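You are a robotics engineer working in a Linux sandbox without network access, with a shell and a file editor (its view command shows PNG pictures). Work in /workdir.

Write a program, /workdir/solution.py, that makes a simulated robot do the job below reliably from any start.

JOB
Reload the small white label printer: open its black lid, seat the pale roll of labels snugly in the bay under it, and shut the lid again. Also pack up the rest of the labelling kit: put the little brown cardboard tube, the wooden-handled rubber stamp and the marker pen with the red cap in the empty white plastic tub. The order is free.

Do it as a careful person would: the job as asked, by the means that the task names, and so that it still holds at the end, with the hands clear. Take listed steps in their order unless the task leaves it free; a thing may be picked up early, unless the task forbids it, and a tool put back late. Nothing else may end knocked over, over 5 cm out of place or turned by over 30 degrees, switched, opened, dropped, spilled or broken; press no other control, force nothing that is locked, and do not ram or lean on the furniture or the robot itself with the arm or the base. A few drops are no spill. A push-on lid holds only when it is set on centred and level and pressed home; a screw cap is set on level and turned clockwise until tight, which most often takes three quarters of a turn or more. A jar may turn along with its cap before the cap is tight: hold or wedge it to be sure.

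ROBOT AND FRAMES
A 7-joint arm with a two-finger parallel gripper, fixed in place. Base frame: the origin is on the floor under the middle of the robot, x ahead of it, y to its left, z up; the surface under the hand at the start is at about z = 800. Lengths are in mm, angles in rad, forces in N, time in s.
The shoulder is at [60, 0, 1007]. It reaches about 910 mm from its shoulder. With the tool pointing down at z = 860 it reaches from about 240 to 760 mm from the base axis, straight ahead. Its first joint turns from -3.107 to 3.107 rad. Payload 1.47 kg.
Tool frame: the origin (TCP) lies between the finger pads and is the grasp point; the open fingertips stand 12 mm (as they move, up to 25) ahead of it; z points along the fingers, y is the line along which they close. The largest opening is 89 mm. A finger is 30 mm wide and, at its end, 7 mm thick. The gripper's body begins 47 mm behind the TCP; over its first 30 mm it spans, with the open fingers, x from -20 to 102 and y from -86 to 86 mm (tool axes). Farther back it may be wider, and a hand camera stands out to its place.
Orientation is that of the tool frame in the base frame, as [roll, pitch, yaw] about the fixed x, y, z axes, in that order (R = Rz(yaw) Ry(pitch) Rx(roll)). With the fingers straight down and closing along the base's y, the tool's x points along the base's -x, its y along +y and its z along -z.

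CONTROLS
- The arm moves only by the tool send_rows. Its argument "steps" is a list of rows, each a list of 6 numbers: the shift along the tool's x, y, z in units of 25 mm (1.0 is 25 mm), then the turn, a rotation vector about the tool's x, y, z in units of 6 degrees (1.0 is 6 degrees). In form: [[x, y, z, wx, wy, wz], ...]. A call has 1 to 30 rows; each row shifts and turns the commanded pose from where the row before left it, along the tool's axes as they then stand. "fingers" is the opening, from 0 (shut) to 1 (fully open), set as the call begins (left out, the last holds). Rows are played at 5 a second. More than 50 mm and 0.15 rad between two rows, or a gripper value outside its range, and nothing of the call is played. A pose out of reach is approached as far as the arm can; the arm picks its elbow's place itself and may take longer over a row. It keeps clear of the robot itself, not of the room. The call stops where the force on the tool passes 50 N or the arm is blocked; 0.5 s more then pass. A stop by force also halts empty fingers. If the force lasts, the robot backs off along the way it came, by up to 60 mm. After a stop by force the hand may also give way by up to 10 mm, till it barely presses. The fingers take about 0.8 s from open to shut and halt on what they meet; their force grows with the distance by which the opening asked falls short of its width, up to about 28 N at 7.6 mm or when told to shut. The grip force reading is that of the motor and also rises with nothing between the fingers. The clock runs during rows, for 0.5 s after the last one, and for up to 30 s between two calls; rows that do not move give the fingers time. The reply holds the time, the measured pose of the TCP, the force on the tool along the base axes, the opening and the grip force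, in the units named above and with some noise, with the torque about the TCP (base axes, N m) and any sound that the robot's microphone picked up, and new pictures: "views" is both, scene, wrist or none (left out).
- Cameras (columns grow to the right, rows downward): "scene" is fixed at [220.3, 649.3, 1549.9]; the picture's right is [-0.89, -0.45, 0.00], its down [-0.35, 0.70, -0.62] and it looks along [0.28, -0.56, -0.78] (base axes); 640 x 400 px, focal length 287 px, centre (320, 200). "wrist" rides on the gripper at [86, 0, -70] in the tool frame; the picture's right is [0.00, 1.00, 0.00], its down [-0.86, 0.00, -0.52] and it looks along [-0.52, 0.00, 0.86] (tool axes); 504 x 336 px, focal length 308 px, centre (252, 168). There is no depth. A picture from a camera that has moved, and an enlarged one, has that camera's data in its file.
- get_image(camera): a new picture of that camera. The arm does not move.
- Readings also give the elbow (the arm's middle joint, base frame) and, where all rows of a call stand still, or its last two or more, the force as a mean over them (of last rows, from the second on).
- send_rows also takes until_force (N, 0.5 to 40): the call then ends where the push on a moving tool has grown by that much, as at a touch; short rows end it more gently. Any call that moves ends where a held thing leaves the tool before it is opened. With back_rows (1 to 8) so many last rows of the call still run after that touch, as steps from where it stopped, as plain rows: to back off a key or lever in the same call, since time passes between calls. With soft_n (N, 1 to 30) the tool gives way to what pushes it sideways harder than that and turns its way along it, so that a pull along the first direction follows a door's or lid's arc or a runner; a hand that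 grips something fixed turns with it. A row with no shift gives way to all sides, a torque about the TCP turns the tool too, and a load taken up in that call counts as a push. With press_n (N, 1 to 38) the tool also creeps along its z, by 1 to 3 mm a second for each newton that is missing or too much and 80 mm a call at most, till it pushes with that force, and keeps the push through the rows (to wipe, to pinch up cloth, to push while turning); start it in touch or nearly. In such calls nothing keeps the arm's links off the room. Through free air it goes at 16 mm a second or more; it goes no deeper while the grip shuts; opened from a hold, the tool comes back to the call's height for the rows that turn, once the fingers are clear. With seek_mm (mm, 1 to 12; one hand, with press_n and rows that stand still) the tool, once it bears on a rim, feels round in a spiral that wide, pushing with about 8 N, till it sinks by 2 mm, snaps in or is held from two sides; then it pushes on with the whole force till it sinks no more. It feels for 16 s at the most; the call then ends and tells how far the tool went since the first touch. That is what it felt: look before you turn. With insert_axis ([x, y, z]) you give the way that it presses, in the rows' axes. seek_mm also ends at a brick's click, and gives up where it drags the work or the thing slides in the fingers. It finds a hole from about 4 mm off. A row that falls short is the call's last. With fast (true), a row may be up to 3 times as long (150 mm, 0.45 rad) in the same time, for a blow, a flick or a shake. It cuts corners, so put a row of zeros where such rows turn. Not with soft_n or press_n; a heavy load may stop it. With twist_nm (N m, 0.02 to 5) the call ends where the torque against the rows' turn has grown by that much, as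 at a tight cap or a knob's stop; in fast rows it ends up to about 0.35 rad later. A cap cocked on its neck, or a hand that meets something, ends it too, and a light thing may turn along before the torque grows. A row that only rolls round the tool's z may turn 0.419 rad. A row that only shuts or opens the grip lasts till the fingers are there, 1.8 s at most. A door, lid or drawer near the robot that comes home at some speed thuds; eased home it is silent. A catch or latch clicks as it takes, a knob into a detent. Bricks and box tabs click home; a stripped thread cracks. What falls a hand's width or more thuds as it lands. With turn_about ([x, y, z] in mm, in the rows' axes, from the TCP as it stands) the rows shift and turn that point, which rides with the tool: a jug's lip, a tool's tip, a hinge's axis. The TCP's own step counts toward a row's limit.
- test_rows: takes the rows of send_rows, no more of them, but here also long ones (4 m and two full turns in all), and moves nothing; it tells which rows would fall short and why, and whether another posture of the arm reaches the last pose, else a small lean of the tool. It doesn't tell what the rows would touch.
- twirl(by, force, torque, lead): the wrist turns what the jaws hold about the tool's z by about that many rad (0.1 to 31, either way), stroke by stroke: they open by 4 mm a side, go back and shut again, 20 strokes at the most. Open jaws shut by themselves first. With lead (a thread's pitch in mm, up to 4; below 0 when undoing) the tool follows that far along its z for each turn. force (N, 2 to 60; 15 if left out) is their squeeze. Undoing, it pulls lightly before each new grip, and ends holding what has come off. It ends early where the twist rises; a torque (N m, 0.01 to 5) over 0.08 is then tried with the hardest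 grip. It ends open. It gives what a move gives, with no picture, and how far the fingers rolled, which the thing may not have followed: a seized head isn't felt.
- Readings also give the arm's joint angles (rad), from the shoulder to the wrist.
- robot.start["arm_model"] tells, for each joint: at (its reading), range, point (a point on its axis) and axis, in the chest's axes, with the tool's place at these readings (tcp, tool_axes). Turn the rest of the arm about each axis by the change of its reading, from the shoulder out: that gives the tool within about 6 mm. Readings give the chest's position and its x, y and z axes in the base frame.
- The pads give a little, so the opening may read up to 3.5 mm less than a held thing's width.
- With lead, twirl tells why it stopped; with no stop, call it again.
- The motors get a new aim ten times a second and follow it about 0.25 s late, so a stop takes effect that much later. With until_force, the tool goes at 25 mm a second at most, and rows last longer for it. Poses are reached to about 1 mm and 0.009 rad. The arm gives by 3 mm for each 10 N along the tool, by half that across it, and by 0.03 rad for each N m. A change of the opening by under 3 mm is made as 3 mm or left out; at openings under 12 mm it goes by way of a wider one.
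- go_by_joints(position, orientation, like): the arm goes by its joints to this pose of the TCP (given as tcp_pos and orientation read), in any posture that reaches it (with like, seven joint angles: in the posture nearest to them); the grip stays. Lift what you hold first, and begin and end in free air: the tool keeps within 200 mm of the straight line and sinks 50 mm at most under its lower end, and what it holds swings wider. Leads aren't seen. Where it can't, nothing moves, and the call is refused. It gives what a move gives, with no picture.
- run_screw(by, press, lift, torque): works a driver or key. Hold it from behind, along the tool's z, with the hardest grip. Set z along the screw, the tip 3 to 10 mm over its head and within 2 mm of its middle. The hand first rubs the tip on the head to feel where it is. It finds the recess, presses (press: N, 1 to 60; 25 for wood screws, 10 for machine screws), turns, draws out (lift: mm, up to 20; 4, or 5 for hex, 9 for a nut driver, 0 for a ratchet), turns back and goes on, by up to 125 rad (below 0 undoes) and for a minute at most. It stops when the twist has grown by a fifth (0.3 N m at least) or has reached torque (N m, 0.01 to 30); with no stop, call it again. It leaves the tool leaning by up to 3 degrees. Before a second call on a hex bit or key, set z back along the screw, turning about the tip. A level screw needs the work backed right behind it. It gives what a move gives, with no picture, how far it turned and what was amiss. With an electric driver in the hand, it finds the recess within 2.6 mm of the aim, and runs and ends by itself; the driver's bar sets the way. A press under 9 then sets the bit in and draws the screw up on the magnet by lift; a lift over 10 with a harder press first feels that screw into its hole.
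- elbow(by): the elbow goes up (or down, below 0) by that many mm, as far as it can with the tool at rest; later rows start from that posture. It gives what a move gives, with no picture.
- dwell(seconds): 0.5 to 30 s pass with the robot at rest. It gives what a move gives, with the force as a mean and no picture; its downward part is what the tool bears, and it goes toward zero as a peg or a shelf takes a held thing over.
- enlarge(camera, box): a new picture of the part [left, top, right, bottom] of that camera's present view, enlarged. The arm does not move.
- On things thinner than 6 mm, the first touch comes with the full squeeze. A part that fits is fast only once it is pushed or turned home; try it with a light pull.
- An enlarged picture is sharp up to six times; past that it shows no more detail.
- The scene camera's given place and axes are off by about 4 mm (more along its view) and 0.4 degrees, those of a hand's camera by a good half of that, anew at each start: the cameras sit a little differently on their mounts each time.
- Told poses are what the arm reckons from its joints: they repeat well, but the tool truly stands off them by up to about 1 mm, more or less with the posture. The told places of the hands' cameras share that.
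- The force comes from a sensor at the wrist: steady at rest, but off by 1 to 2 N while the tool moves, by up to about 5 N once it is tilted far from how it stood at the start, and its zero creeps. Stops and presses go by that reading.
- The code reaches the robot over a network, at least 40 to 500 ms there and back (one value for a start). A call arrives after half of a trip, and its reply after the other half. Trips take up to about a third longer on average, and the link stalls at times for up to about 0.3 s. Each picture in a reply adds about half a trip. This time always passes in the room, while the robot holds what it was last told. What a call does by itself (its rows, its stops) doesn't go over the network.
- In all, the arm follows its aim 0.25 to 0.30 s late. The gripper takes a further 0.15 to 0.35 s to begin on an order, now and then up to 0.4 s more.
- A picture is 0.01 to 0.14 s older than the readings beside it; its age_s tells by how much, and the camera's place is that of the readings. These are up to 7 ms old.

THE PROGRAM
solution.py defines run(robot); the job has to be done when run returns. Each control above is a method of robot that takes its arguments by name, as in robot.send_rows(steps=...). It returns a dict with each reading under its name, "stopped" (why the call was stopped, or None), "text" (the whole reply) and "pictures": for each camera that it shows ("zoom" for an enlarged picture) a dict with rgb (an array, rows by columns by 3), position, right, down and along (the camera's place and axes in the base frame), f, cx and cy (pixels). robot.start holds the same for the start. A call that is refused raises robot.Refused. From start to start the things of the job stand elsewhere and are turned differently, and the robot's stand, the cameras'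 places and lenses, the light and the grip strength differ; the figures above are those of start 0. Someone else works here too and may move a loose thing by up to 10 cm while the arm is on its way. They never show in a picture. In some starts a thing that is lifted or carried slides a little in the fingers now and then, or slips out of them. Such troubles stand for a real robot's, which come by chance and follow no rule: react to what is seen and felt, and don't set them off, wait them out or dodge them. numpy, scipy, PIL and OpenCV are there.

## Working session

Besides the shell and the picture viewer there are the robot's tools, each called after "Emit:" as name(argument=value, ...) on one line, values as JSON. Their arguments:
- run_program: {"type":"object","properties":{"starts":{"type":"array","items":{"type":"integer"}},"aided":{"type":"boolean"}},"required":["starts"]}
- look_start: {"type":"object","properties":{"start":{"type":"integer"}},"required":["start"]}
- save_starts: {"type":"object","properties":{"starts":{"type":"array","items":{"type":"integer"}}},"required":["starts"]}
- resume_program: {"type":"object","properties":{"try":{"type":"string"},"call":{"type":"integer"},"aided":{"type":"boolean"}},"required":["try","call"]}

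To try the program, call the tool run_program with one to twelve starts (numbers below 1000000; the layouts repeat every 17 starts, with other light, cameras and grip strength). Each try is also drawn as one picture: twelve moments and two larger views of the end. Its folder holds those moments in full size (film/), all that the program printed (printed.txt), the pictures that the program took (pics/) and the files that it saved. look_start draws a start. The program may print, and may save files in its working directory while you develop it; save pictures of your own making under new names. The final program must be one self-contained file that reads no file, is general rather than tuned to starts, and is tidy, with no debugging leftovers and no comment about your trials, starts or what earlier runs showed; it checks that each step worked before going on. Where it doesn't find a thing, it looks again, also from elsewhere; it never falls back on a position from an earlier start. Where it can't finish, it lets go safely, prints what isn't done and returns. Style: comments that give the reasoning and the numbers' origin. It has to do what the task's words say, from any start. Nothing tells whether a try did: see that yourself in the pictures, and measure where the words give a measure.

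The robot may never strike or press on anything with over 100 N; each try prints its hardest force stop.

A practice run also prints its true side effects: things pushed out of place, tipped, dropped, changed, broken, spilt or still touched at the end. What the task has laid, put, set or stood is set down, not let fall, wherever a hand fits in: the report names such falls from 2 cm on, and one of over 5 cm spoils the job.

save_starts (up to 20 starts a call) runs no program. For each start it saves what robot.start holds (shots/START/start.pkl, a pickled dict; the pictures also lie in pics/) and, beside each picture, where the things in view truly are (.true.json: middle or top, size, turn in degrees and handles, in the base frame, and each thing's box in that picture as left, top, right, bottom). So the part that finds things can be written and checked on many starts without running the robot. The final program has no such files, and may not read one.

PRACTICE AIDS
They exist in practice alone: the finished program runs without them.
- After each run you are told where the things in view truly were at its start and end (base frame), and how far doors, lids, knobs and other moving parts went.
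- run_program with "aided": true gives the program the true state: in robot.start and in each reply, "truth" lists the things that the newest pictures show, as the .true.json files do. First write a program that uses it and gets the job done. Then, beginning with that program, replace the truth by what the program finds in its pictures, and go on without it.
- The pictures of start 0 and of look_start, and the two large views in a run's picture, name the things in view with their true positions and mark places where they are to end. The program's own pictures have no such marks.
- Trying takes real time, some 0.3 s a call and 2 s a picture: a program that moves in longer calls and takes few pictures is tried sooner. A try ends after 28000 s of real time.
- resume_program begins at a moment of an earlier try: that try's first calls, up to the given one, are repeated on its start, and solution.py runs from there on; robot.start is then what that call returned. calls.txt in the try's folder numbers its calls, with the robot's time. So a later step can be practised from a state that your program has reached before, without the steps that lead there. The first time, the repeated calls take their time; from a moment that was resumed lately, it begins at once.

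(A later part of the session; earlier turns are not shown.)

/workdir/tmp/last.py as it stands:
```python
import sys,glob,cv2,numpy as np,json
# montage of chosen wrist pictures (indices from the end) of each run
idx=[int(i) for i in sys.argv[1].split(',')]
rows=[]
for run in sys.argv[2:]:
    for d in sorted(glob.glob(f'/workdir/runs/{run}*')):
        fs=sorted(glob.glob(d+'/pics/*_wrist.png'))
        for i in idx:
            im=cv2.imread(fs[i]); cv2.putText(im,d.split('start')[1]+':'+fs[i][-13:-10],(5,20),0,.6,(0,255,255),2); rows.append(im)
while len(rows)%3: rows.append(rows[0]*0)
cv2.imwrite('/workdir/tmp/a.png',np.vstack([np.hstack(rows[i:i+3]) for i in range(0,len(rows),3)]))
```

Emit:
run_program(starts=[136,137])

```text
start 136: the program ran to its end; ended at 354 s after 173 calls; force stops 0; side effects: none; picture: runs/046_start136/film.png
truly, at the start (base frame, mm): label roll lid middle [436.0, -33.0, 876.0], turned to -0.0 degrees (shut 0.0, open 105.0); label roll middle [321.0, 138.0, 824.0], turned -111.0 degrees; spent roll core middle [541.0, -11.0, 806.0], turned 85.0 degrees; empty white tub middle [691.0, -128.0, 830.0], turned 86.0 degrees; rubber stamp middle [528.0, 367.0, 839.0], turned 121.0 degrees; marker pen middle [422.0, 123.0, 809.0], turned 88.0 degrees; label printer middle [386.0, -29.0, 836.0], turned -94.0 degrees; avocado middle [559.0, -272.0, 942.0], turned -142.0 degrees; avocado middle [600.0, -275.0, 977.0], turned 76.0 degrees; avocado middle [524.0, -319.0, 953.0], turned 118.0 degrees; avocado middle [649.0, -239.0, 955.0], turned 87.0 degrees; avocado middle [611.0, -255.0, 921.0], turned 109.0 degrees; lime middle [675.0, 124.0, 829.0], turned 169.0 degrees; avocado middle [638.0, -288.0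, 958.0], turned 78.0 degrees; lime middle [667.0, 182.0, 828.0], turned -146.0 degrees; lime middle [708.0, 151.0, 856.0], turned -173.0 degrees
truly, at the end (base frame, mm): label roll lid middle [437.0, -30.0, 876.0], turned to -0.0 degrees (shut 0.0, open 105.0); spent roll core middle [702.0, -86.0, 810.0], turned -156.0 degrees; empty white tub middle [691.0, -128.0, 830.0], turned 86.0 degrees; rubber stamp middle [695.0, -124.0, 849.0], turned 113.0 degrees; marker pen middle [675.0, -142.0, 812.0], turned -64.0 degrees; label printer middle [388.0, -28.0, 836.0], turned -93.0 degrees; avocado middle [559.0, -272.0, 942.0], turned -142.0 degrees; avocado middle [600.0, -275.0, 977.0], turned 76.0 degrees; lime middle [675.0, 124.0, 829.0], turned 169.0 degrees; avocado middle [524.0, -319.0, 953.0], turned 118.0 degrees; lime middle [708.0, 151.0, 856.0], turned -173.0 degrees; lime middle [667.0, 182.0, 828.0], turned -146.0 degrees; lime middle [704.0, 200.0, 853.0], turned -53.0 degrees; lime middle [726.0, 124.0, 823.0], turned 142.0 degrees; avocado middle [583.0, -337.0, 955.0], turned 97.0 degrees; lime tub middle [700.0, 180.0, 835.0], turned 89.0 degrees
truly, parts that move: label roll lid turns from 0 (shut) to 105 (open) degrees: -0 at the start, -0 to 102.3 on the way, -0 at the end; water mister trigger turns from 0 (shut) to 20 (open) degrees: -0 at the start, -0 to -0 on the way, -0 at the end
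Done.

start 137: the program ran to its end; ended at 365 s after 184 calls; force stops 0; side effects: none; picture: runs/046_start137/film.png
truly, at the start (base frame, mm): label roll lid middle [457.0, 78.0, 876.0], turned to -0.0 degrees (shut 0.0, open 105.0); label roll middle [427.0, 195.0, 824.0], turned 135.0 degrees; spent roll core middle [541.0, 311.0, 806.0], turned -110.0 degrees; empty white tub middle [593.0, 44.0, 830.0], turned 101.0 degrees; rubber stamp middle [410.0, 449.0, 839.0], turned 165.0 degrees; marker pen middle [464.0, 557.0, 809.0], turned 11.0 degrees; label printer middle [408.0, 77.0, 836.0], turned -89.0 degrees; avocado middle [600.0, -151.0, 942.0], turned -137.0 degrees; avocado middle [641.0, -151.0, 977.0], turned 81.0 degrees; avocado middle [569.0, -200.0, 953.0], turned 123.0 degrees; avocado middle [651.0, -129.0, 921.0], turned 113.0 degrees; avocado middle [687.0, -110.0, 955.0], turned 92.0 degrees; avocado middle [680.0, -160.0, 958.0], turned 82.0 degrees; avocado middle [597.0, -205.0, 905.0], turned -77.0 degrees; avocado middle [629.0, -214.0, 955.0], turned 102.0 degrees; lettuce middle [422.0, -297.0, 920.0], turned 91.0 degrees
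truly, at the end (base frame, mm): label roll lid middle [457.0, 76.0, 876.0], turned to -0.0 degrees (shut 0.0, open 105.0); spent roll core middle [569.0, 99.0, 810.0], turned -169.0 degrees; empty white tub middle [593.0, 44.0, 830.0], turned 101.0 degrees; rubber stamp middle [616.0, 9.0, 843.0], turned -109.0 degrees; marker pen middle [600.0, 48.0, 812.0], turned 71.0 degrees; label printer middle [408.0, 75.0, 836.0], turned -90.0 degrees; avocado middle [600.0, -151.0, 942.0], turned -137.0 degrees; avocado middle [641.0, -151.0, 977.0], turned 81.0 degrees; avocado middle [651.0, -129.0, 921.0], turned 113.0 degrees; avocado middle [687.0, -110.0, 955.0], turned 92.0 degrees; avocado middle [569.0, -200.0, 953.0], turned 123.0 degrees; dark cucumber middle [693.0, 167.0, 817.0], turned 155.0 degrees; lime middle [684.0, 253.0, 829.0], turned 174.0 degrees; avocado middle [680.0, -160.0, 958.0], turned 82.0 degrees; avocado middle [629.0, -214.0, 955.0], turned 102.0 degrees; lime middle [671.0, 310.0, 828.0], turned -141.0 degrees
truly, parts that move: label roll lid turns from 0 (shut) to 105 (open) degrees: -0 at the start, -0 to 102.4 on the way, -0 at the end; water mister trigger turns from 0 (shut) to 20 (open) degrees: -0 at the start, -0 to -0 on the way, -0 at the end
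Done.
```

```bash
cd /workdir; rm -rf src_v46; cp -r src src_v46; cat tmp/ends.py
```

```text
import sys,glob,cv2,numpy as np
# per run: bay with roll (7th from last) and tub (2nd from last), cropped
tiles=[]
for run in sys.argv[1:]:
    for d in sorted(glob.glob(f'/workdir/runs/{run}*')):
        fs=sorted(glob.glob(d+'/pics/*_wrist.png'))
        a=cv2.resize(cv2.imread(fs[-7])[88:248,172:332],(250,250),interpolation=cv2.INTER_CUBIC)
        b=cv2.imread(fs[-2])[43:293,127:377]
        im=np.hstack([a,b]); cv2.putText(im,d.split('start')[1],(5,20),0,.6,(0,255,255),2); tiles.append(im)
while len(tiles)%3: tiles.append(tiles[0]*0)
cv2.imwrite('/workdir/tmp/a.png',np.vstack([np.hstack(tiles[i:i+3]) for i in range(0,len(tiles),3)]))
```

Emit:
run_program(starts=[138,139,140,141,142,143,144,145])

```text
start 138: the program ran to its end; ended at 375 s after 171 calls; force stops 0; side effects: none; picture: runs/047_start138/film.png
truly, at the start (base frame, mm): label roll lid middle [475.0, -25.0, 876.0], turned to -0.0 degrees (shut 0.0, open 105.0); label roll middle [591.0, 136.0, 824.0], turned -57.0 degrees; spent roll core middle [768.0, 27.0, 806.0], turned 24.0 degrees; empty white tub middle [725.0, -133.0, 830.0], turned 83.0 degrees; rubber stamp middle [496.0, 180.0, 839.0], turned -5.0 degrees; marker pen middle [519.0, 249.0, 809.0], turned -1.0 degrees; lettuce middle [391.0, -392.0, 920.0], turned 83.0 degrees; avocado middle [549.0, -315.0, 953.0], turned 115.0 degrees; avocado middle [587.0, -271.0, 942.0], turned -144.0 degrees; avocado middle [627.0, -275.0, 977.0], turned 74.0 degrees; avocado middle [607.0, -336.0, 955.0], turned 95.0 degrees; avocado middle [577.0, -323.0, 905.0], turned -85.0 degrees; avocado middle [634.0, -393.0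, 951.0], turned 103.0 degrees; avocado middle [640.0, -255.0, 921.0], turned 106.0 degrees; avocado middle [664.0, -290.0, 958.0], turned 75.0 degrees; lettuce middle [365.0, -580.0, 917.0], turned 133.0 degrees
truly, at the end (base frame, mm): label roll lid middle [475.0, -27.0, 876.0], turned to -0.0 degrees (shut 0.0, open 105.0); spent roll core middle [694.0, -156.0, 810.0], turned -66.0 degrees; empty white tub middle [725.0, -132.0, 830.0], turned 83.0 degrees; rubber stamp middle [750.0, -114.0, 825.0], turned -67.0 degrees; marker pen middle [739.0, -126.0, 812.0], turned 113.0 degrees; label printer middle [426.0, -21.0, 836.0], turned -97.0 degrees; avocado middle [587.0, -271.0, 942.0], turned -144.0 degrees; avocado middle [627.0, -275.0, 977.0], turned 74.0 degrees; avocado middle [549.0, -315.0, 953.0], turned 115.0 degrees; avocado middle [640.0, -255.0, 921.0], turned 106.0 degrees; avocado middle [678.0, -241.0, 955.0], turned 84.0 degrees; avocado middle [664.0, -290.0, 958.0], turned 75.0 degrees; avocado middle [607.0, -336.0, 955.0], turned 95.0 degrees; deep enamel bowl middle [635.0, -322.0, 898.0], turned 83.0 degrees; lettuce middle [391.0, -392.0, 920.0], turned 83.0 degrees; avocado middle [674.0, -344.0, 946.0], turned 68.0 degrees
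truly, parts that move: label roll lid turns from 0 (shut) to 105 (open) degrees: -0 at the start, -0 to 101.2 on the way, -0 at the end; water mister trigger turns from 0 (shut) to 20 (open) degrees: -0 at the start, -0 to -0 on the way, -0 at the end
Trouble: the roll slipped out
Done.

start 139: the program ran to its end; ended at 402 s after 174 calls; force stops 0; side effects: none; picture: runs/047_start139/film.png
truly, at the start (base frame, mm): label roll lid middle [471.0, -12.0, 876.0], turned to -0.0 degrees (shut 0.0, open 105.0); label roll middle [591.0, 214.0, 824.0], turned 123.0 degrees; spent roll core middle [483.0, 122.0, 806.0], turned -85.0 degrees; empty white tub middle [634.0, -68.0, 830.0], turned -16.0 degrees; rubber stamp middle [389.0, 329.0, 839.0], turned -112.0 degrees; marker pen middle [580.0, 337.0, 809.0], turned 17.0 degrees; avocado middle [546.0, -302.0, 953.0], turned 115.0 degrees; lettuce middle [388.0, -379.0, 920.0], turned 84.0 degrees; avocado middle [583.0, -257.0, 942.0], turned -144.0 degrees; avocado middle [624.0, -262.0, 977.0], turned 74.0 degrees; avocado middle [604.0, -323.0, 955.0], turned 95.0 degrees; avocado middle [574.0, -310.0, 905.0], turned -85.0 degrees; avocado middle [661.0, -276.0, 958.0], turned 75.0 degrees; avocado middle [636.0, -242.0, 921.0], turned 106.0 degrees; avocado middle [631.0, -379.0, 950.0], turned 103.0 degrees; avocado middle [675.0, -227.0, 955.0], turned 85.0 degrees
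truly, at the end (base frame, mm): label roll lid middle [470.0, -13.0, 876.0], turned to -0.0 degrees (shut 0.0, open 105.0); spent roll core middle [681.0, -64.0, 810.0], turned 104.0 degrees; empty white tub middle [635.0, -68.0, 830.0], turned -16.0 degrees; rubber stamp middle [627.0, -50.0, 843.0], turned 150.0 degrees; marker pen middle [632.0, -83.0, 812.0], turned -31.0 degrees; label printer middle [421.0, -7.0, 836.0], turned -97.0 degrees; avocado middle [583.0, -257.0, 942.0], turned -144.0 degrees; avocado middle [624.0, -262.0, 977.0], turned 74.0 degrees; avocado middle [546.0, -302.0, 953.0], turned 115.0 degrees; avocado middle [636.0, -242.0, 921.0], turned 106.0 degrees; avocado middle [675.0, -227.0, 955.0], turned 85.0 degrees; avocado middle [661.0, -276.0, 958.0], turned 75.0 degrees; avocado middle [604.0, -323.0, 955.0], turned 95.0 degrees; deep enamel bowl middle [631.0, -309.0, 898.0], turned 84.0 degrees; lettuce middle [388.0, -379.0, 920.0], turned 84.0 degrees; dark cucumber middle [689.0, -193.0, 817.0], turned 28.0 degrees
truly, parts that move: label roll lid turns from 0 (shut) to 105 (open) degrees: -0 at the start, -0 to 101.7 on the way, -0 at the end; water mister trigger turns from 0 (shut) to 20 (open) degrees: -0 at the start, -0 to -0 on the way, -0 at the end
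Done.

start 140: the program ran to its end; ended at 374 s after 191 calls; force stops 0; side effects: none; picture: runs/047_start140/film.png
truly, at the start (base frame, mm): label roll lid middle [525.0, 95.0, 876.0], turned to -0.0 degrees (shut 0.0, open 105.0); label roll middle [485.0, 183.0, 824.0], turned 170.0 degrees; spent roll core middle [622.0, 171.0, 806.0], turned 38.0 degrees; empty white tub middle [787.0, 21.0, 830.0], turned 91.0 degrees; rubber stamp middle [400.0, 191.0, 839.0], turned -178.0 degrees; marker pen middle [434.0, 347.0, 809.0], turned 22.0 degrees; label printer middle [476.0, 95.0, 836.0], turned -89.0 degrees
truly, at the end (base frame, mm): label roll lid middle [526.0, 95.0, 876.0], turned to -0.0 degrees (shut 0.0, open 105.0); spent roll core middle [796.0, 70.0, 810.0], turned 31.0 degrees; empty white tub middle [787.0, 21.0, 830.0], turned 91.0 degrees; rubber stamp middle [777.0, 63.0, 858.0], turned 179.0 degrees; marker pen middle [786.0, 5.0, 813.0], turned -59.0 degrees; label printer middle [477.0, 94.0, 836.0], turned -89.0 degrees; avocado middle [668.0, -133.0, 942.0], turned -137.0 degrees; avocado middle [709.0, -133.0, 977.0], turned 81.0 degrees; avocado middle [637.0, -183.0, 953.0], turned 123.0 degrees; avocado middle [718.0, -111.0, 921.0], turned 113.0 degrees; avocado middle [755.0, -92.0, 955.0], turned 92.0 degrees; avocado middle [747.0, -143.0, 958.0], turned 82.0 degrees; avocado middle [665.0, -187.0, 905.0], turned -77.0 degrees; avocado middle [697.0, -196.0, 955.0], turned 102.0 degrees; deep enamel bowl middle [722.0, -179.0, 898.0], turned 91.0 degrees; lettuce middle [489.0, -279.0, 920.0], turned 91.0 degrees
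truly, parts that move: label roll lid turns from 0 (shut) to 105 (open) degrees: -0 at the start, -0 to 104.2 on the way, -0 at the end
Trouble: a move ended early: stopped in row 1: the held thing left the tool
Done.

start 141: the program ran to its end; ended at 357 s after 176 calls; force stops 0; side effects: none; picture: runs/047_start141/film.png
truly, at the start (base frame, mm): label roll lid middle [518.0, 114.0, 876.0], turned to -0.0 degrees (shut 0.0, open 105.0); label roll middle [480.0, 288.0, 824.0], turned 101.0 degrees; spent roll core middle [607.0, 205.0, 806.0], turned 53.0 degrees; empty white tub middle [681.0, 86.0, 830.0], turned 1.0 degrees; rubber stamp middle [437.0, 476.0, 839.0], turned -33.0 degrees; marker pen middle [354.0, 539.0, 809.0], turned -66.0 degrees; lettuce middle [513.0, -262.0, 920.0], turned 96.0 degrees; avocado middle [652.0, -154.0, 953.0], turned 127.0 degrees; label printer middle [469.0, 109.0, 836.0], turned -84.0 degrees; avocado middle [679.0, -102.0, 942.0], turned -132.0 degrees; avocado middle [720.0, -98.0, 977.0], turned 86.0 degrees; avocado middle [713.0, -162.0, 955.0], turned 107.0 degrees; avocado middle [680.0, -156.0, 905.0], turned -73.0 degrees; avocado middle [728.0, -76.0, 921.0], turned 118.0 degrees; avocado middle [759.0, -105.0, 958.0], turned 87.0 degrees; avocado middle [762.0, -54.0, 955.0], turned 97.0 degrees
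truly, at the end (base frame, mm): label roll lid middle [518.0, 112.0, 876.0], turned to -0.0 degrees (shut 0.0, open 105.0); spent roll core middle [641.0, 55.0, 810.0], turned -13.0 degrees; empty white tub middle [681.0, 86.0, 830.0], turned 1.0 degrees; rubber stamp middle [722.0, 103.0, 843.0], turned -13.0 degrees; marker pen middle [684.0, 88.0, 813.0], turned 166.0 degrees; label printer middle [469.0, 108.0, 836.0], turned -85.0 degrees; avocado middle [679.0, -102.0, 942.0], turned -132.0 degrees; avocado middle [720.0, -98.0, 977.0], turned 86.0 degrees; avocado middle [728.0, -76.0, 921.0], turned 118.0 degrees; avocado middle [762.0, -54.0, 955.0], turned 97.0 degrees; lime middle [729.0, 307.0, 829.0], turned 179.0 degrees; avocado middle [759.0, -105.0, 958.0], turned 87.0 degrees; lime middle [756.0, 339.0, 856.0], turned -164.0 degrees; avocado middle [713.0, -162.0, 955.0], turned 107.0 degrees; lime middle [711.0, 364.0, 828.0], turned -136.0 degrees; dark cucumber middle [768.0, -17.0, 817.0], turned 41.0 degrees
truly, parts that move: label roll lid turns from 0 (shut) to 105 (open) degrees: -0 at the start, -0 to 103.4 on the way, -0 at the end; water mister trigger turns from 0 (shut) to 20 (open) degrees: -0 at the start, -0 to -0 on the way, -0 at the end
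Done.

start 142: the program ran to its end; ended at 341 s after 172 calls; force stops 0; side effects: none; picture: runs/047_start142/film.png
truly, at the start (base frame, mm): label roll lid middle [458.0, 125.0, 876.0], turned to -0.0 degrees (shut 0.0, open 105.0); label roll middle [330.0, 291.0, 824.0], turned -62.0 degrees; spent roll core middle [519.0, 289.0, 806.0], turned -108.0 degrees; empty white tub middle [727.0, 78.0, 830.0], turned 97.0 degrees; rubber stamp middle [271.0, 420.0, 839.0], turned 163.0 degrees; marker pen middle [488.0, 364.0, 809.0], turned 16.0 degrees; label printer middle [410.0, 119.0, 836.0], turned -83.0 degrees; avocado middle [624.0, -88.0, 942.0], turned -131.0 degrees; avocado middle [598.0, -140.0, 953.0], turned 129.0 degrees; avocado middle [665.0, -83.0, 977.0], turned 87.0 degrees; avocado middle [672.0, -61.0, 921.0], turned 119.0 degrees; avocado middle [707.0, -38.0, 955.0], turned 98.0 degrees; avocado middle [627.0, -142.0, 905.0], turned -71.0 degrees; avocado middle [660.0, -147.0, 955.0], turned 108.0 degrees; lettuce middle [462.0, -251.0, 920.0], turned 97.0 degrees; avocado middle [704.0, -89.0, 958.0], turned 88.0 degrees
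truly, at the end (base frame, mm): label roll lid middle [459.0, 124.0, 876.0], turned to 0.0 degrees (shut 0.0, open 105.0); spent roll core middle [712.0, 31.0, 810.0], turned 143.0 degrees; empty white tub middle [727.0, 78.0, 830.0], turned 97.0 degrees; rubber stamp middle [737.0, 120.0, 843.0], turned 129.0 degrees; marker pen middle [726.0, 83.0, 813.0], turned -53.0 degrees; label printer middle [410.0, 118.0, 836.0], turned -83.0 degrees; avocado middle [624.0, -88.0, 942.0], turned -131.0 degrees; avocado middle [665.0, -83.0, 977.0], turned 87.0 degrees; avocado middle [672.0, -61.0, 921.0], turned 119.0 degrees; avocado middle [707.0, -38.0, 955.0], turned 98.0 degrees; avocado middle [598.0, -140.0, 953.0], turned 129.0 degrees; lime middle [665.0, 323.0, 829.0], turned 180.0 degrees; avocado middle [704.0, -89.0, 958.0], turned 88.0 degrees; lime middle [646.0, 379.0, 828.0], turned -135.0 degrees; lime middle [692.0, 355.0, 856.0], turned -162.0 degrees; avocado middle [627.0, -142.0, 905.0], turned -71.0 degrees
truly, parts that move: label roll lid turns from 0 (shut) to 105 (open) degrees: -0 at the start, -0 to 102.1 on the way, 0 at the end
Done.

start 143: the program ran to its end; ended at 360 s after 174 calls; force stops 0; side effects: none; picture: runs/047_start143/film.png
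truly, at the start (base frame, mm): label roll lid middle [526.0, 75.0, 876.0], turned to -0.0 degrees (shut 0.0, open 105.0); label roll middle [521.0, 269.0, 824.0], turned -162.0 degrees; spent roll core middle [627.0, 370.0, 806.0], turned -127.0 degrees; empty white tub middle [700.0, 83.0, 830.0], turned -90.0 degrees; rubber stamp middle [516.0, 541.0, 839.0], turned -146.0 degrees; marker pen middle [408.0, 364.0, 809.0], turned 164.0 degrees; label printer middle [477.0, 72.0, 836.0], turned -86.0 degrees
truly, at the end (base frame, mm): label roll lid middle [527.0, 72.0, 876.0], turned to -0.0 degrees (shut 0.0, open 105.0); spent roll core middle [679.0, 143.0, 810.0], turned -152.0 degrees; empty white tub middle [701.0, 84.0, 830.0], turned -90.0 degrees; rubber stamp middle [685.0, 103.0, 843.0], turned -116.0 degrees; marker pen middle [701.0, 75.0, 813.0], turned -120.0 degrees; label printer middle [478.0, 70.0, 836.0], turned -87.0 degrees; dark cucumber middle [624.0, 32.0, 818.0], turned -88.0 degrees; avocado middle [680.0, -146.0, 942.0], turned -134.0 degrees; avocado middle [720.0, -144.0, 977.0], turned 84.0 degrees; avocado middle [651.0, -197.0, 953.0], turned 125.0 degrees; avocado middle [729.0, -122.0, 921.0], turned 116.0 degrees; avocado middle [765.0, -101.0, 955.0], turned 95.0 degrees; avocado middle [760.0, -152.0, 958.0], turned 85.0 degrees; avocado middle [679.0, -200.0, 905.0], turned -75.0 degrees; avocado middle [712.0, -208.0, 955.0], turned 105.0 degrees; deep enamel bowl middle [736.0, -189.0, 898.0], turned 94.0 degrees
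truly, parts that move: label roll lid turns from 0 (shut) to 105 (open) degrees: -0 at the start, -0 to 101.4 on the way, -0 at the end
Done.

start 144: the program ran to its end; ended at 368 s after 172 calls; force stops 0; side effects: none; picture: runs/047_start144/film.png
truly, at the start (base frame, mm): label roll lid middle [448.0, 102.0, 876.0], turned to -0.0 degrees (shut 0.0, open 105.0); label roll middle [392.0, 434.0, 824.0], turned -85.0 degrees; spent roll core middle [458.0, 182.0, 806.0], turned 16.0 degrees; empty white tub middle [635.0, 128.0, 830.0], turned -105.0 degrees; rubber stamp middle [280.0, 195.0, 839.0], turned -104.0 degrees; marker pen middle [413.0, 364.0, 809.0], turned 171.0 degrees
truly, at the end (base frame, mm): label roll lid middle [448.0, 101.0, 876.0], turned to 0.0 degrees (shut 0.0, open 105.0); spent roll core middle [633.0, 162.0, 810.0], turned -134.0 degrees; empty white tub middle [635.0, 128.0, 830.0], turned -105.0 degrees; rubber stamp middle [644.0, 95.0, 843.0], turned -134.0 degrees; marker pen middle [634.0, 127.0, 813.0], turned -135.0 degrees; label printer middle [399.0, 96.0, 836.0], turned -85.0 degrees; dark cucumber middle [522.0, 81.0, 816.0], turned -60.0 degrees; avocado middle [610.0, -113.0, 942.0], turned -132.0 degrees; avocado middle [651.0, -109.0, 977.0], turned 86.0 degrees; avocado middle [659.0, -87.0, 921.0], turned 118.0 degrees; avocado middle [693.0, -65.0, 955.0], turned 97.0 degrees; avocado middle [583.0, -165.0, 953.0], turned 128.0 degrees; lime middle [658.0, 296.0, 829.0], turned 179.0 degrees; avocado middle [690.0, -116.0, 958.0], turned 87.0 degrees; avocado middle [612.0, -167.0, 905.0], turned -72.0 degrees; lime middle [640.0, 353.0, 828.0], turned -136.0 degrees
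truly, parts that move: label roll lid turns from 0 (shut) to 105 (open) degrees: -0 at the start, -0 to 101.4 on the way, 0 at the end
Done.

start 145: the program ran to its end; ended at 381 s after 188 calls; force stops 0; side effects: none; picture: runs/047_start145/film.png
truly, at the start (base frame, mm): label roll lid middle [484.0, 56.0, 876.0], turned to -0.0 degrees (shut 0.0, open 105.0); label roll middle [362.0, 240.0, 824.0], turned -88.0 degrees; spent roll core middle [505.0, -44.0, 806.0], turned -98.0 degrees; empty white tub middle [638.0, 25.0, 830.0], turned 6.0 degrees; rubber stamp middle [472.0, 447.0, 839.0], turned 72.0 degrees; marker pen middle [504.0, 194.0, 809.0], turned 85.0 degrees; lettuce middle [446.0, -318.0, 920.0], turned 90.0 degrees; avocado middle [593.0, -222.0, 953.0], turned 122.0 degrees; avocado middle [625.0, -174.0, 942.0], turned -137.0 degrees; avocado middle [666.0, -173.0, 977.0], turned 81.0 degrees; avocado middle [654.0, -236.0, 955.0], turned 102.0 degrees; avocado middle [622.0, -227.0, 905.0], turned -78.0 degrees; avocado middle [676.0, -152.0, 921.0], turned 113.0 degrees; avocado middle [704.0, -183.0, 958.0], turned 82.0 degrees; avocado middle [687.0, -289.0, 951.0], turned 110.0 degrees; lettuce middle [443.0, -508.0, 917.0], turned 140.0 degrees
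truly, at the end (base frame, mm): label roll lid middle [483.0, 55.0, 876.0], turned to -0.0 degrees (shut 0.0, open 105.0); spent roll core middle [571.0, -1.0, 810.0], turned 98.0 degrees; empty white tub middle [638.0, 25.0, 830.0], turned 6.0 degrees; rubber stamp middle [618.0, 8.0, 843.0], turned -24.0 degrees; marker pen middle [646.0, 26.0, 813.0], turned -23.0 degrees; label printer middle [434.0, 55.0, 836.0], turned -90.0 degrees; avocado middle [593.0, -222.0, 953.0], turned 122.0 degrees; lime middle [711.0, 230.0, 829.0], turned 173.0 degrees; lime middle [699.0, 288.0, 828.0], turned -141.0 degrees; lime middle [741.0, 260.0, 856.0], turned -169.0 degrees; deep enamel bowl middle [679.0, -219.0, 898.0], turned 90.0 degrees; lime middle [734.0, 308.0, 853.0], turned -49.0 degrees; dark cucumber middle [753.0, -86.0, 817.0], turned 60.0 degrees; lime tub middle [732.0, 288.0, 835.0], turned 93.0 degrees; lime middle [702.0, 340.0, 831.0], turned 102.0 degrees; lettuce middle [446.0, -318.0, 920.0], turned 90.0 degrees
truly, parts that move: label roll lid turns from 0 (shut) to 105 (open) degrees: -0 at the start, -0 to 101.9 on the way, -0 at the end; water mister trigger turns from 0 (shut) to 20 (open) degrees: -0 at the start, -0 to -0 on the way, -0 at the end
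Trouble: a move ended early: stopped in row 7: the held thing left the tool
Done.
```

```bash
cd /workdir; python tmp/ends.py 046 047
```

```text
(no output)
```

View /workdir/tmp/a.png

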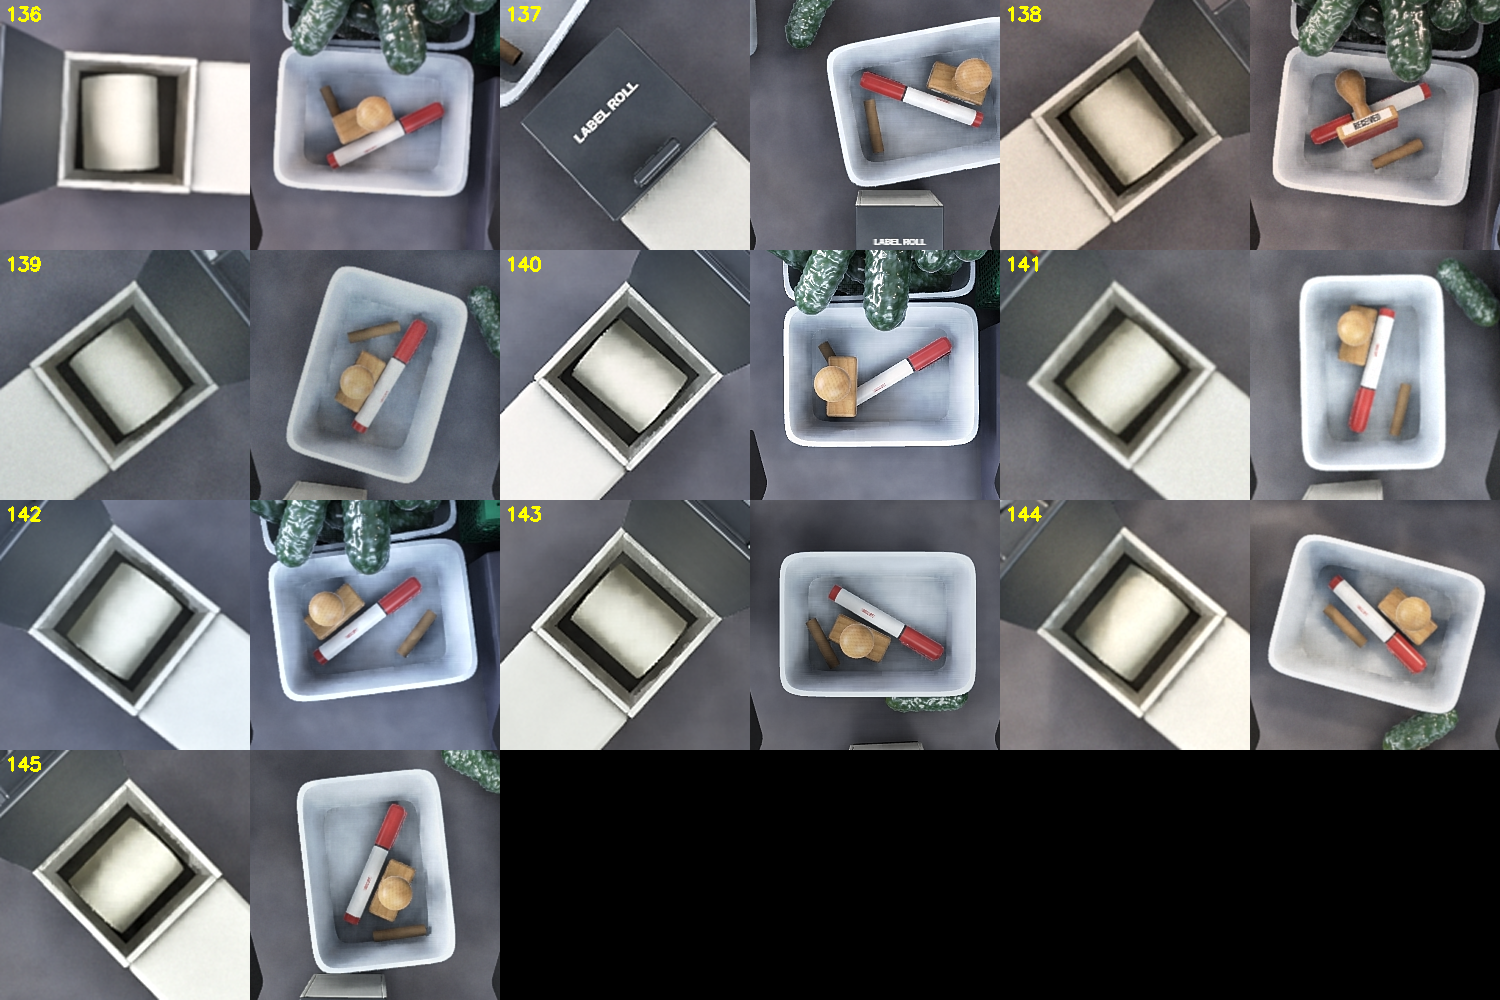

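```bash
cd /workdir; python tmp/last.py -10,-9,-8,-7,-6,-5,-4,-3,-1 046_start137; cut -c1-170 runs/046_start137/calls.txt | tail -42 | cut -c1-120; grep -n -i -E 'left|thud' runs/047_start138/calls.txt | cut -c1-300; ls runs/047_start138
```

```text
143 283.5 s send_rows
144 284.4 s send_rows
145 286.3 s send_rows
146 288.8 s send_rows
147 291.1 s send_rows
148 291.9 s send_rows
149 294.1 s send_rows
150 295.4 s send_rows
151 298.7 s send_rows
152 299.6 s send_rows
153 303.6 s send_rows
154 309.4 s send_rows
155 310.6 s send_rows
156 314.1 s send_rows
157 315.0 s send_rows
158 318.6 s send_rows
159 319.4 s send_rows
160 322.2 s send_rows
161 327.1 s send_rows
162 327.9 s send_rows
163 331.4 s send_rows
164 332.2 s send_rows
165 336.0 s send_rows
166 336.9 s send_rows
167 338.0 s send_rows
168 340.8 s send_rows
169 341.9 s send_rows
170 343.0 s send_rows
171 344.1 s send_rows
172 345.1 s send_rows
173 346.2 s send_rows
174 347.4 s send_rows
175 350.9 s send_rows
176 351.8 s send_rows
177 354.4 s send_rows
178 355.2 s send_rows
179 357.1 s send_rows
180 358.0 s send_rows
181 360.1 s send_rows
182 361.0 s send_rows
183 363.7 s send_rows
184 364.6 s send_rows
calls.txt
film
film.png
pics
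printed.txt
solution.py
```

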